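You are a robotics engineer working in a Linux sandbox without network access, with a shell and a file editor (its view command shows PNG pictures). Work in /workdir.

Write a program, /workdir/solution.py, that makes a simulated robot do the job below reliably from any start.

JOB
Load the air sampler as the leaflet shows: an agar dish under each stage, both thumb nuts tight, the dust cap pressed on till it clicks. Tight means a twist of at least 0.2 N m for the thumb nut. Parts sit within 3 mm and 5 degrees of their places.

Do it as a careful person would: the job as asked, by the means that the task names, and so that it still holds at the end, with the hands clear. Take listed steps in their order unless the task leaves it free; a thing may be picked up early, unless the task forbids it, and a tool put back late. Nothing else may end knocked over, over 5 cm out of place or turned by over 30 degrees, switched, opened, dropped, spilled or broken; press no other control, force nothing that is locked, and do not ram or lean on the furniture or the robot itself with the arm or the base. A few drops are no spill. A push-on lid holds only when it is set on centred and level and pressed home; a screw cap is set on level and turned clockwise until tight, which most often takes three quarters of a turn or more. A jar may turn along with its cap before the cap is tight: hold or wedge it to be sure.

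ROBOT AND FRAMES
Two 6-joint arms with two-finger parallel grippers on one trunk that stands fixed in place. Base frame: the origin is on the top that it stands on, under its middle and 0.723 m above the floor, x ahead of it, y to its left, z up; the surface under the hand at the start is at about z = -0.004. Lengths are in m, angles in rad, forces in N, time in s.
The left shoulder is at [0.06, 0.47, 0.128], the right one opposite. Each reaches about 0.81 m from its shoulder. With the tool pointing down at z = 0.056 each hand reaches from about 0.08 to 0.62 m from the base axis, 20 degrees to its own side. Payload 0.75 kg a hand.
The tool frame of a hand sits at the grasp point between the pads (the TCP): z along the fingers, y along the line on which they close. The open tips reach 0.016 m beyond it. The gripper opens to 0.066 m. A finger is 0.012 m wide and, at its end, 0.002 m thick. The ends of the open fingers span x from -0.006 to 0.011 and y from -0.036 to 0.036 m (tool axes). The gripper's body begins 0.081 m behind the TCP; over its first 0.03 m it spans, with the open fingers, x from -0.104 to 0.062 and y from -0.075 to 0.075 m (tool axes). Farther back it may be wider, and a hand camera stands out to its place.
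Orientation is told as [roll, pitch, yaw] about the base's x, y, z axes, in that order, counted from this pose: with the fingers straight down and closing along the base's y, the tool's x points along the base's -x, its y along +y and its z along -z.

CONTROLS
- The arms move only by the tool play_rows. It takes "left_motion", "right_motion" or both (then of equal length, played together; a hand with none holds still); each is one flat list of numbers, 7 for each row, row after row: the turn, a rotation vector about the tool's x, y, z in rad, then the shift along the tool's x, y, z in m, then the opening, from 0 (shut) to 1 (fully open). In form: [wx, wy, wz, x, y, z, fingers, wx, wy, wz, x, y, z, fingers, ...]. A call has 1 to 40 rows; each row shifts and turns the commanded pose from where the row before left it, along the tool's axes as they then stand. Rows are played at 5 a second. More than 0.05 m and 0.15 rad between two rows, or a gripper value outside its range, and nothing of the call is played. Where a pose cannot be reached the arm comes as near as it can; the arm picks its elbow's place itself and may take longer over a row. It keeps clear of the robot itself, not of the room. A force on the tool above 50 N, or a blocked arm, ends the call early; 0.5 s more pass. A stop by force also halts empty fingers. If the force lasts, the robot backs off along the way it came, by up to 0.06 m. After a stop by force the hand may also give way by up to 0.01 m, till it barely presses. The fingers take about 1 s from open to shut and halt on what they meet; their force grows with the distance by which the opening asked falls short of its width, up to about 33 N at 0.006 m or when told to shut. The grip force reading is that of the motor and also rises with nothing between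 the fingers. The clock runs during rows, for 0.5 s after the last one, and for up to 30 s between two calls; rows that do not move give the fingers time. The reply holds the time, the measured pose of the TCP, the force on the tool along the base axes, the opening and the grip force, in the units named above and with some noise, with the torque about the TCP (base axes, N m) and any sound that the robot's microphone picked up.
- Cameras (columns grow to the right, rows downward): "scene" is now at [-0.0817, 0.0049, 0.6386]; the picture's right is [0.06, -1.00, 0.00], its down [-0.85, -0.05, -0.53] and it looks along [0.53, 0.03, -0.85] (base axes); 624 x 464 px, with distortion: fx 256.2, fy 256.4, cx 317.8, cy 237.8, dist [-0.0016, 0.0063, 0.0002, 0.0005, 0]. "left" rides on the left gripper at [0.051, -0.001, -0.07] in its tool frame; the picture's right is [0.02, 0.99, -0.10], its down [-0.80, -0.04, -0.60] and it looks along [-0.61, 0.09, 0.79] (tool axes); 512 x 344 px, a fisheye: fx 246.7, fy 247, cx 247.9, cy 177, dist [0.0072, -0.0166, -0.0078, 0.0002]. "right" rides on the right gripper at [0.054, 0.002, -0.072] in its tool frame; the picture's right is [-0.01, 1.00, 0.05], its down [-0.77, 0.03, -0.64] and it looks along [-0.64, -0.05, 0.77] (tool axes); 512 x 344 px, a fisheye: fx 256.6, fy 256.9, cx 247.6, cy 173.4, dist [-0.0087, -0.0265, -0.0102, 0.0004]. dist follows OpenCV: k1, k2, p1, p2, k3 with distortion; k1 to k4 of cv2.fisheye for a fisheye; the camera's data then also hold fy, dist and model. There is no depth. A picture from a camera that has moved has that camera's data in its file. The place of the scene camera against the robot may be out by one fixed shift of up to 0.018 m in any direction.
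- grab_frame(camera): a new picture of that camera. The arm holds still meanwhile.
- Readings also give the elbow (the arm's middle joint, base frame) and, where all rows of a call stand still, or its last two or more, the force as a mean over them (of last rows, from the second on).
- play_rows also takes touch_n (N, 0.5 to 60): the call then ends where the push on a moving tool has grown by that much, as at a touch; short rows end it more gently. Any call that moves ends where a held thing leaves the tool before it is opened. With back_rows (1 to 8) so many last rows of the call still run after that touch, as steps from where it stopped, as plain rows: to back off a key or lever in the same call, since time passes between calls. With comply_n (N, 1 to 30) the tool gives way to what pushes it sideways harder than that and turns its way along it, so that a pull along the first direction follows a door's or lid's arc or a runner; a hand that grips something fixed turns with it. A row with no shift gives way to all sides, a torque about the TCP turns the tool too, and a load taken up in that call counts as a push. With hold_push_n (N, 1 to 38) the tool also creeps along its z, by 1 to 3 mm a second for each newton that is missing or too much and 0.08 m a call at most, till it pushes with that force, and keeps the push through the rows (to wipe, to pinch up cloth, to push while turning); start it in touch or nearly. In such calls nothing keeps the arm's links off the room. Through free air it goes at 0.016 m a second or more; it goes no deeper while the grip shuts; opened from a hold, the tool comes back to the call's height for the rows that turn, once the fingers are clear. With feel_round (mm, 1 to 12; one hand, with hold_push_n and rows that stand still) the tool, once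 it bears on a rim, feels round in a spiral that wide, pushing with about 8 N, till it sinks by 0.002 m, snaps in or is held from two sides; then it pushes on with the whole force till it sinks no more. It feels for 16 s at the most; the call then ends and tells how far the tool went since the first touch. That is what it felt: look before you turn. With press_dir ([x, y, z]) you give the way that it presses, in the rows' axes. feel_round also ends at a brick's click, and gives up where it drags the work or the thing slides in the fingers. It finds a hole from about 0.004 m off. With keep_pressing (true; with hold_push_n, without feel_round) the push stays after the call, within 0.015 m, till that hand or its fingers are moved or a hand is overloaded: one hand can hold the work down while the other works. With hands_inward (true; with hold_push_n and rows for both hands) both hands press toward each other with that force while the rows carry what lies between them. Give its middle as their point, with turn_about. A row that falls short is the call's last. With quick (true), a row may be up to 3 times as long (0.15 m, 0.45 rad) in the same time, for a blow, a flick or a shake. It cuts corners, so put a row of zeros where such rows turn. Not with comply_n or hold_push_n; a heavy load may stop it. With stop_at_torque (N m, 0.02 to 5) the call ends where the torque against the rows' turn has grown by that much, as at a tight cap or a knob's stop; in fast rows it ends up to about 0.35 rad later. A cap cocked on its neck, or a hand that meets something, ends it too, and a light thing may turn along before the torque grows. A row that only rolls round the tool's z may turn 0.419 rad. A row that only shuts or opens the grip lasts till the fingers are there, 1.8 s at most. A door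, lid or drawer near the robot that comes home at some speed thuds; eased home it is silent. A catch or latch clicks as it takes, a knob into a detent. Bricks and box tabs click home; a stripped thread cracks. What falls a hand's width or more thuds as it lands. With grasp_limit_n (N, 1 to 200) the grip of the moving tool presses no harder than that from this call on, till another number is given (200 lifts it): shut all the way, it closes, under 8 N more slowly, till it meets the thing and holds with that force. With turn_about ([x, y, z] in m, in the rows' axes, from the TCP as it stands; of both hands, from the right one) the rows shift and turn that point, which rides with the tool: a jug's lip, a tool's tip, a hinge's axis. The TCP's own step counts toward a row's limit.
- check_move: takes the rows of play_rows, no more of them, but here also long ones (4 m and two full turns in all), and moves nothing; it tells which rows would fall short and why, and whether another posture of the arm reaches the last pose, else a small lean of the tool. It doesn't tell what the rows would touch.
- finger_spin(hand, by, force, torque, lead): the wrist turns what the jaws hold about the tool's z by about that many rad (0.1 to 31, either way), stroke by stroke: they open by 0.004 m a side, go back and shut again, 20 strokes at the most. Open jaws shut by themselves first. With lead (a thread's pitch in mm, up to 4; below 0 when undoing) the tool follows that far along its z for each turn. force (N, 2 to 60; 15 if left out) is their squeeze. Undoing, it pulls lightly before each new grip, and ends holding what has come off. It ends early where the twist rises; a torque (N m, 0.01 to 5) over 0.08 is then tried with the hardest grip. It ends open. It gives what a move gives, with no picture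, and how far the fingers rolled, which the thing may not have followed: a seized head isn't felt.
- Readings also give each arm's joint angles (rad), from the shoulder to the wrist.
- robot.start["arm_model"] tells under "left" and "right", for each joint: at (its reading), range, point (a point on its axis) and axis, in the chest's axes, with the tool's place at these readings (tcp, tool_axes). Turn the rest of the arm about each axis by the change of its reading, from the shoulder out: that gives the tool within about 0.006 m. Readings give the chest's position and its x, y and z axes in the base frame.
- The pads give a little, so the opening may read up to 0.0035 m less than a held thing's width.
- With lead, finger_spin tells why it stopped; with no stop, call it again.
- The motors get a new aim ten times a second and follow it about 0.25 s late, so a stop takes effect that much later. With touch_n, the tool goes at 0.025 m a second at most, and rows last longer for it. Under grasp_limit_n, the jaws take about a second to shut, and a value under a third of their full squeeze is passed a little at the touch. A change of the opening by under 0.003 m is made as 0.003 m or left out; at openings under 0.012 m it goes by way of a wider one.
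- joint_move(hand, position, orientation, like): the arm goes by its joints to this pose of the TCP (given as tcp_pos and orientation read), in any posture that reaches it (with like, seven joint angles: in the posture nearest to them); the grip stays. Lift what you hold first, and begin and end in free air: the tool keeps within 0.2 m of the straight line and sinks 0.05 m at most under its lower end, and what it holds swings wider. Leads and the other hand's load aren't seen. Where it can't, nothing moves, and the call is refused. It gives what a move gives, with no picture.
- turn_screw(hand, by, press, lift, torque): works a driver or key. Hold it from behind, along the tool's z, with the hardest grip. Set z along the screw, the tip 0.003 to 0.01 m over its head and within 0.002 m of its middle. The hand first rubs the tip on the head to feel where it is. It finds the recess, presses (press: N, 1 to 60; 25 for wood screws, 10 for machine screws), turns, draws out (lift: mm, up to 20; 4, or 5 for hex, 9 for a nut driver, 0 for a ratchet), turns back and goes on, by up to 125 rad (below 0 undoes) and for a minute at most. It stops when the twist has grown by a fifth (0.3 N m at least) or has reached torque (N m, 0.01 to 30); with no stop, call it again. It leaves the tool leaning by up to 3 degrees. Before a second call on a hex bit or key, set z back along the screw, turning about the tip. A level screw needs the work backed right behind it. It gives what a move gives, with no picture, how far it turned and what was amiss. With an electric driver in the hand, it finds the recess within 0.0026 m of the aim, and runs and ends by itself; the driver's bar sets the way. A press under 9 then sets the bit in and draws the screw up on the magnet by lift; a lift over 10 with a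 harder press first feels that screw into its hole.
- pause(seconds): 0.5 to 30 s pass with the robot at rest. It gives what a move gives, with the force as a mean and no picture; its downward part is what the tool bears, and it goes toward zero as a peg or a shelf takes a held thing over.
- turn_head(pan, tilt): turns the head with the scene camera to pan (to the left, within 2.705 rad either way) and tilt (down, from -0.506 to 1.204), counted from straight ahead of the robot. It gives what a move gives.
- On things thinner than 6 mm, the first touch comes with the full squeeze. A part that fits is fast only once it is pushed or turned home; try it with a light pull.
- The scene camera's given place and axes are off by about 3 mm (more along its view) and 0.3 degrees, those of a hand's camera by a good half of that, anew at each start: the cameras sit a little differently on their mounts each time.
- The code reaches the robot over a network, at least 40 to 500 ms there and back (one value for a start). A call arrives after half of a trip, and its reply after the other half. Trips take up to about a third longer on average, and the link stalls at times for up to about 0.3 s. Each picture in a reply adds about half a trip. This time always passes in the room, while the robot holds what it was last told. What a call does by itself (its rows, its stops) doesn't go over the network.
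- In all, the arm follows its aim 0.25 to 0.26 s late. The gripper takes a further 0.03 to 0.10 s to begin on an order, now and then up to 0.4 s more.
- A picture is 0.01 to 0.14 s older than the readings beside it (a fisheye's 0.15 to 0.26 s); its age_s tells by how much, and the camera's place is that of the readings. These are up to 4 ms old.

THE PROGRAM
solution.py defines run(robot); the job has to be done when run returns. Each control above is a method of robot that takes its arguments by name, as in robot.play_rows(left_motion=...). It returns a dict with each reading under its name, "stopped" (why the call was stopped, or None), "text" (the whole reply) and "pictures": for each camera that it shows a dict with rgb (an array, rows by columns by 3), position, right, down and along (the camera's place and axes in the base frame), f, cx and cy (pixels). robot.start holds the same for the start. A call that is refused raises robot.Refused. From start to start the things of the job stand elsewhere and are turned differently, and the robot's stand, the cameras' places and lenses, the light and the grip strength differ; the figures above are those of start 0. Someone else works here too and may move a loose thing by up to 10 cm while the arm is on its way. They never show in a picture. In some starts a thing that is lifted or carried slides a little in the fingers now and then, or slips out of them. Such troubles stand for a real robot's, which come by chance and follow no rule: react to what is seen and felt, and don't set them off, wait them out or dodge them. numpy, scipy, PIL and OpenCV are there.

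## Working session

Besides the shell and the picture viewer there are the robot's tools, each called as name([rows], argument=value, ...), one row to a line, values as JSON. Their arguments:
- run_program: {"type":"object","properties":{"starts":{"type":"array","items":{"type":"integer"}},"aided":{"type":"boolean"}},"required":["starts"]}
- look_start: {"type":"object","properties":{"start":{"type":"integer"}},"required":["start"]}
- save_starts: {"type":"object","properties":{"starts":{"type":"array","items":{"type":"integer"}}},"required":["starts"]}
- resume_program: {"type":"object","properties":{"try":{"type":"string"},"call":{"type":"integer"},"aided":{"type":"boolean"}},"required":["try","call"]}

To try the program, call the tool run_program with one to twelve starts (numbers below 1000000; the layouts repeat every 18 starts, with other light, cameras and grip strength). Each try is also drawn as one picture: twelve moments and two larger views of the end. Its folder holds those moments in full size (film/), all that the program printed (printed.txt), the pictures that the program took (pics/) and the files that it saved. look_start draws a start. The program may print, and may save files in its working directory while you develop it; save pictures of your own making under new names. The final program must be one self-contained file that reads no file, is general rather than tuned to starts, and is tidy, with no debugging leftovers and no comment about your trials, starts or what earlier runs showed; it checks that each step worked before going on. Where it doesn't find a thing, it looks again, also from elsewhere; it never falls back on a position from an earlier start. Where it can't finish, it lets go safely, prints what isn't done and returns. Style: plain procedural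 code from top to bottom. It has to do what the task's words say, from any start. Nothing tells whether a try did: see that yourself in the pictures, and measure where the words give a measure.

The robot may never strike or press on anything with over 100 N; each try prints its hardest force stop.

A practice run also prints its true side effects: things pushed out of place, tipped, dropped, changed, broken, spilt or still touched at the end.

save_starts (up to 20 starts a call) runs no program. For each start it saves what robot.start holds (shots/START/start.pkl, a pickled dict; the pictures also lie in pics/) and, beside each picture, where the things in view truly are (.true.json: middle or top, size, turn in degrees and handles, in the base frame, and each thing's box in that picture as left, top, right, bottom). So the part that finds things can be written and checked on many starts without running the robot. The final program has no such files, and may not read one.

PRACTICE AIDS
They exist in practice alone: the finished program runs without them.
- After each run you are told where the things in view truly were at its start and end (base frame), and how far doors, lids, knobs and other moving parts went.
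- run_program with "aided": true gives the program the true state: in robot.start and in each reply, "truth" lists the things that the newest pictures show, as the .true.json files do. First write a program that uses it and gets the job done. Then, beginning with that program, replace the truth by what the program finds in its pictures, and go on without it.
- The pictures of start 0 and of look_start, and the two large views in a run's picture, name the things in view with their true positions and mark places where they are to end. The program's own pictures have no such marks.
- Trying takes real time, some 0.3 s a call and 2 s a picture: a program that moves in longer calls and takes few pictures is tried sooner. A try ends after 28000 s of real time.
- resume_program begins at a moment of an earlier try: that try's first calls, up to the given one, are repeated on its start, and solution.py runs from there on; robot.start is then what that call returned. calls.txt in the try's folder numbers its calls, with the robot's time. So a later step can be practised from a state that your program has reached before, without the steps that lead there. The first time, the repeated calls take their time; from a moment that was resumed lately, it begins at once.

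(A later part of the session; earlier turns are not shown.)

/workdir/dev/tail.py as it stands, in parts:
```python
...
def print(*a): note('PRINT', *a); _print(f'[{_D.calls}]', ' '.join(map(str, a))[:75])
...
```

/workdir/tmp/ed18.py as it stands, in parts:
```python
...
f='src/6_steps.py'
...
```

```bash
cd /workdir && export OMP_NUM_THREADS=1
python - <<'E'
import cv2, numpy as np, os, glob
ims=[]
for s in range(120,132):
    d=f'runs/051_start{s}/film/'; im=cv2.resize(cv2.imread(d+sorted(os.listdir(d))[-1]),(400,298)); cv2.putText(im,str(s),(5,25),0,0.8,(0,255,255),2); ims.append(im)
cv2.imwrite('tmp/ends_051.jpg',np.vstack([np.hstack(ims[i:i+4]) for i in (0,4,8)]),[1,92])
rows=[]
for s in range(108,132):
    r=glob.glob(f'runs/0[45][81]_start{s}')[0]
    P=[p for p in sorted(glob.glob(r+'/pics/*.png'),key=lambda f:int(f.split('/')[-1].split('_')[0])) if '/000_' not in p]
    C=''.join(l.split()[3][0] for l in open(r+'/calls.txt') if l[0].isdigit()); G=[i for i,c in enumerate(C) if c=='g']
    row=np.zeros((62,62*17,3),np.uint8); cv2.putText(row,str(s),(4,38),0,0.7,(0,255,255),2); k=1
    for i,p in zip(G,P):
        if C[i-5:i]=='ppppp' and C[i+1:i+2]!='' and k<17 and 'j' in C[i+1:i+5]:
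            row[:,62*k:62*k+62]=cv2.resize(cv2.imread(p)[10:190,155:335],(62,62),interpolation=cv2.INTER_AREA); k+=1
    rows.append(row)
cv2.imwrite('tmp/dishes.jpg',np.vstack(rows),[1,92])
E
cmp solution.py tmp/final_048.py && cmp solution.py runs/051_start131/solution.py && echo "solution.py is the tested file"; python dev/tidy.py
```

```text
solution.py is the tested file
lines 2110 long []
unused ['run']
[]
```

View /workdir/tmp/ends_051.jpg

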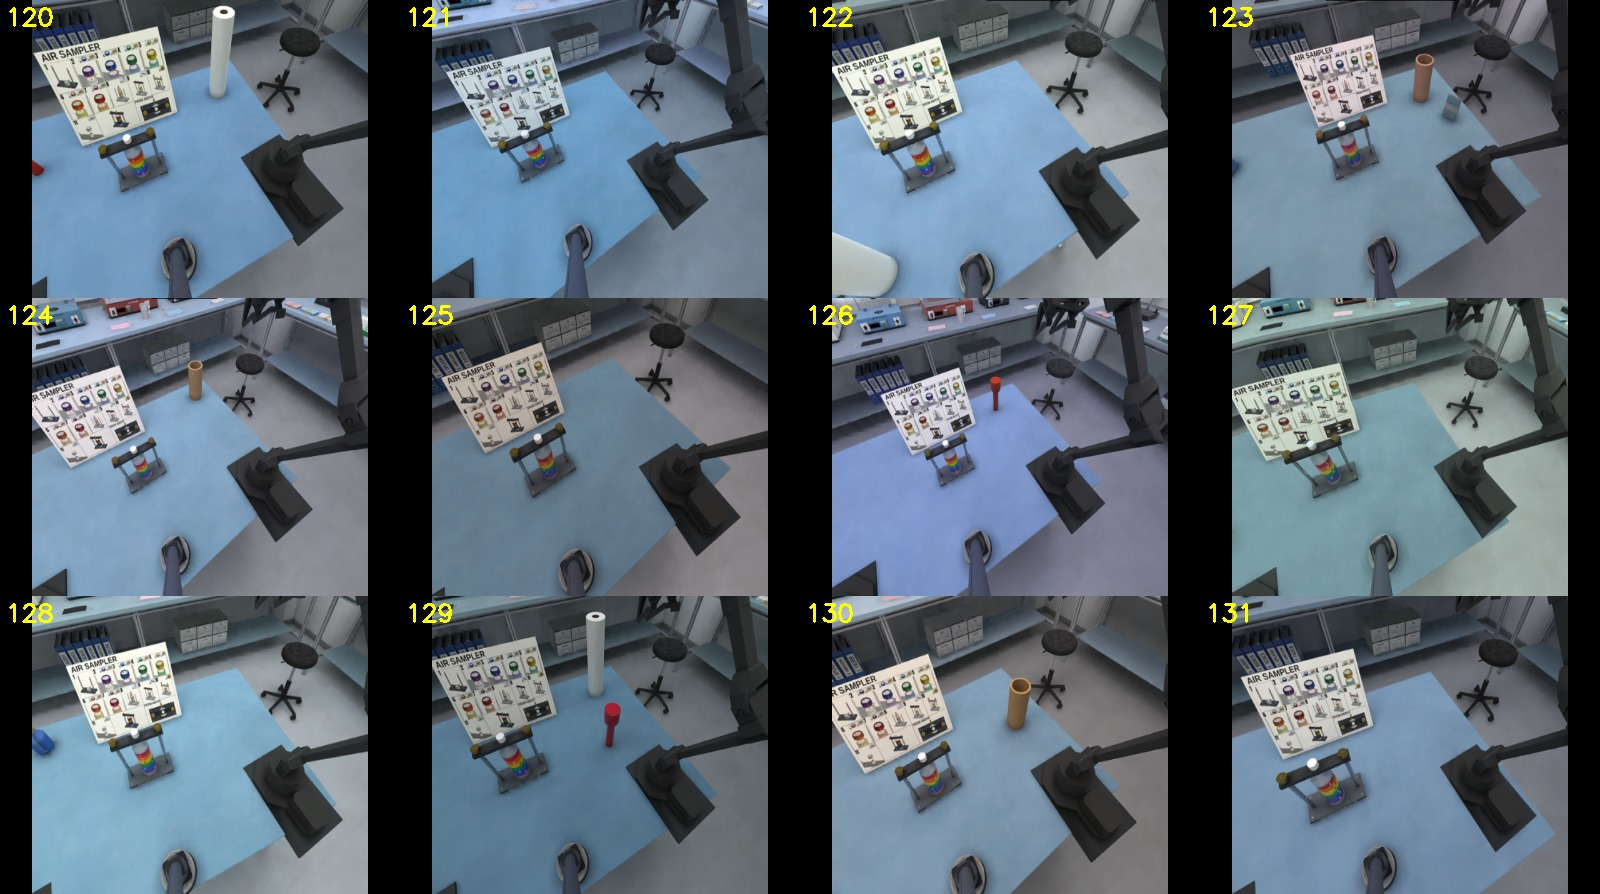

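View /workdir/tmp/dishes.jpg

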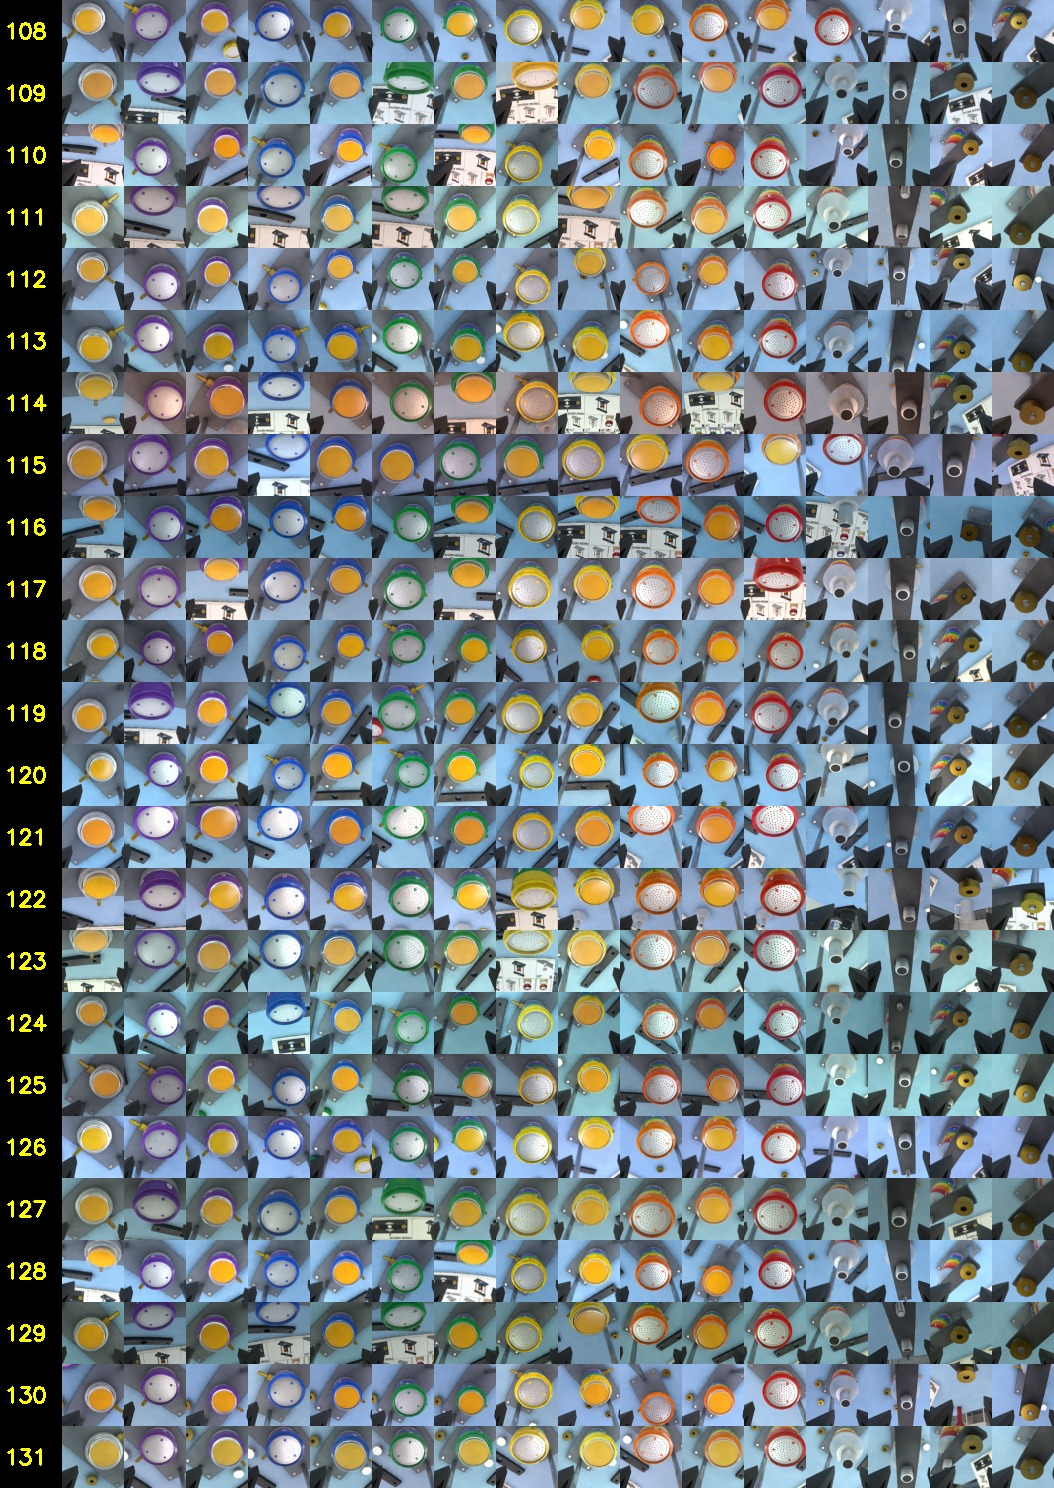

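```bash
cd /workdir && md5sum solution.py tmp/final_048.py runs/051_start131/solution.py && wc -l solution.py && python3 -c "import ast;ast.parse(open('solution.py').read());print('parses')" && grep -n -i -E "truth|open\(|imwrite|\.save\(|pickle" solution.py; ls -d runs/* | tail -26; for d in $(ls -d runs/* | tail -24); do echo "== $d $(md5sum < $d/solution.py | cut -c1-8)"; tail -n 4 $d/printed.txt; done
```

```text
51c79d41782b0a2089aaf46f06f4e31c  solution.py
51c79d41782b0a2089aaf46f06f4e31c  tmp/final_048.py
51c79d41782b0a2089aaf46f06f4e31c  runs/051_start131/solution.py
2110 solution.py
parses
runs/048_start108
runs/048_start109
runs/048_start110
runs/048_start111
runs/048_start112
runs/048_start113
runs/048_start114
runs/048_start115
runs/048_start116
runs/048_start117
runs/048_start118
runs/048_start119
runs/049_start113
runs/050_start113
runs/051_start120
runs/051_start121
runs/051_start122
runs/051_start123
runs/051_start124
runs/051_start125
runs/051_start126
runs/051_start127
runs/051_start128
runs/051_start129
runs/051_start130
runs/051_start131
== runs/048_start110 51c79d41
the sampler is loaded
== runs/048_start111 51c79d41
the sampler is loaded
== runs/048_start112 51c79d41
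the sampler is loaded
== runs/048_start113 51c79d41
setback: stopped in row 3 (right hand): the force on the tool passed its limit at 50 N (the readings are from after the stop); the commanded pose is now the measured one
setback: stopped in row 7 (left hand): the held thing left the tool; the commanded pose is now the measured one
the sampler is loaded
== runs/048_start114 51c79d41
the sampler is loaded
== runs/048_start115 51c79d41
setback: the dish sits askew
setback: the green stage is not where it was
the sampler is loaded
== runs/048_start116 51c79d41
the sampler is loaded
== runs/048_start117 51c79d41
the sampler is loaded
== runs/048_start118 51c79d41
setback: the purple stage is not where it was
the sampler is loaded
== runs/048_start119 51c79d41
setback: the nut is out of reach
setback: the nut is out of reach
setback: the nut is out of reach
not done: nut, cap
== runs/049_start113 22e26b0e
[0.1824, -0.3416, 0.0445] [0.9, 2.0, -5.5] None
[0.1827, -0.3413, 0.0493] [0.0, 1.9, -6.5] None
[0.1834, -0.3413, 0.0539] [0.2, 2.4, -6.1] None
[0.1839, -0.3416, 0.0591] [0.7, 1.8, -5.7] None
== runs/050_start113 497e5eea
{'stopped': 'stopped in row 3 (right hand): the force on the tool passed its limit at 50 N (the readings are from after the stop); the commanded pose is now the measured one', 't': 304.5, 'right_tcp_pos': [0.1853, -0.3381, 0.0381], 'right_orientation': [-0.026, -0.084, -2.979], 'right_contact_force': [0.1, 0.7, 0.1], 'right_wrist_torque': [-0.1, 0.08, 0.04], 'right_opening': 0.0549, 'right_gripper_force': 33.4, 'right_joint angles': [0.737, -0.311, 0.0, 2.59, 0.086, 0.922, -2.62], 'right_elbow': [0.034, -0.494, 0.432], "right joints allow a turn about the tool's z of": [5.585, -0.349], 'head pan, tilt': [-0.51, 0.955], 'stops so far': '1, the hardest at 50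 N', 'stopped in row 3 (right hand)': 'the force on the tool passed its limit at 50 N (the readings are from after the stop); the commanded pose is now the measured one'}
== runs/051_start120 51c79d41
setback: the dish sits askew
setback: the bar is not where it was
the sampler is loaded
== runs/051_start121 51c79d41
the sampler is loaded
== runs/051_start122 51c79d41
setback: the blue stage is not where it was
the sampler is loaded
== runs/051_start123 51c79d41
setback: the dish sits askew
setback: stopped in row 7 (left hand): the held thing left the tool; the commanded pose is now the measured one
the sampler is loaded
== runs/051_start124 51c79d41
the sampler is loaded
== runs/051_start125 51c79d41
setback: the dish sits askew
the sampler is loaded
== runs/051_start126 51c79d41
setback: the dish is not where it was
setback: the dish sits askew
the sampler is loaded
== runs/051_start127 51c79d41
setback: stopped in row 30 (left hand): the held thing left the tool; the commanded pose is now the measured one
the sampler is loaded
== runs/051_start128 51c79d41
setback: the purple stage is not where it was
the sampler is loaded
== runs/051_start129 51c79d41
setback: the green stage is not where it was
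the sampler is loaded
== runs/051_start130 51c79d41
the sampler is loaded
== runs/051_start131 51c79d41
the sampler is loaded
```

View /workdir/tmp/ends_051.jpg

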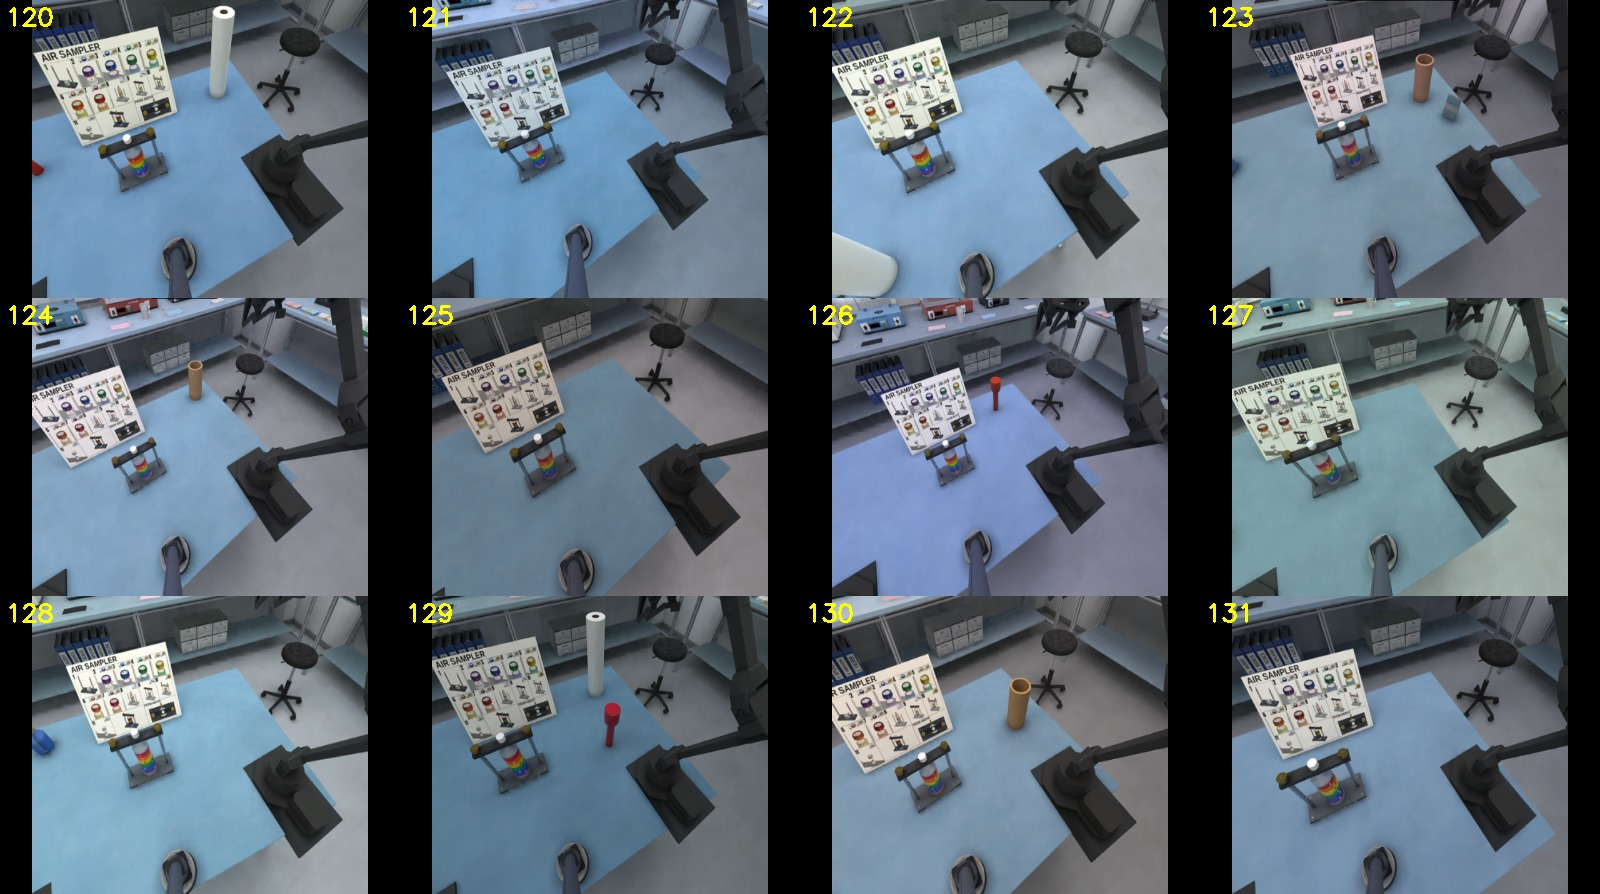

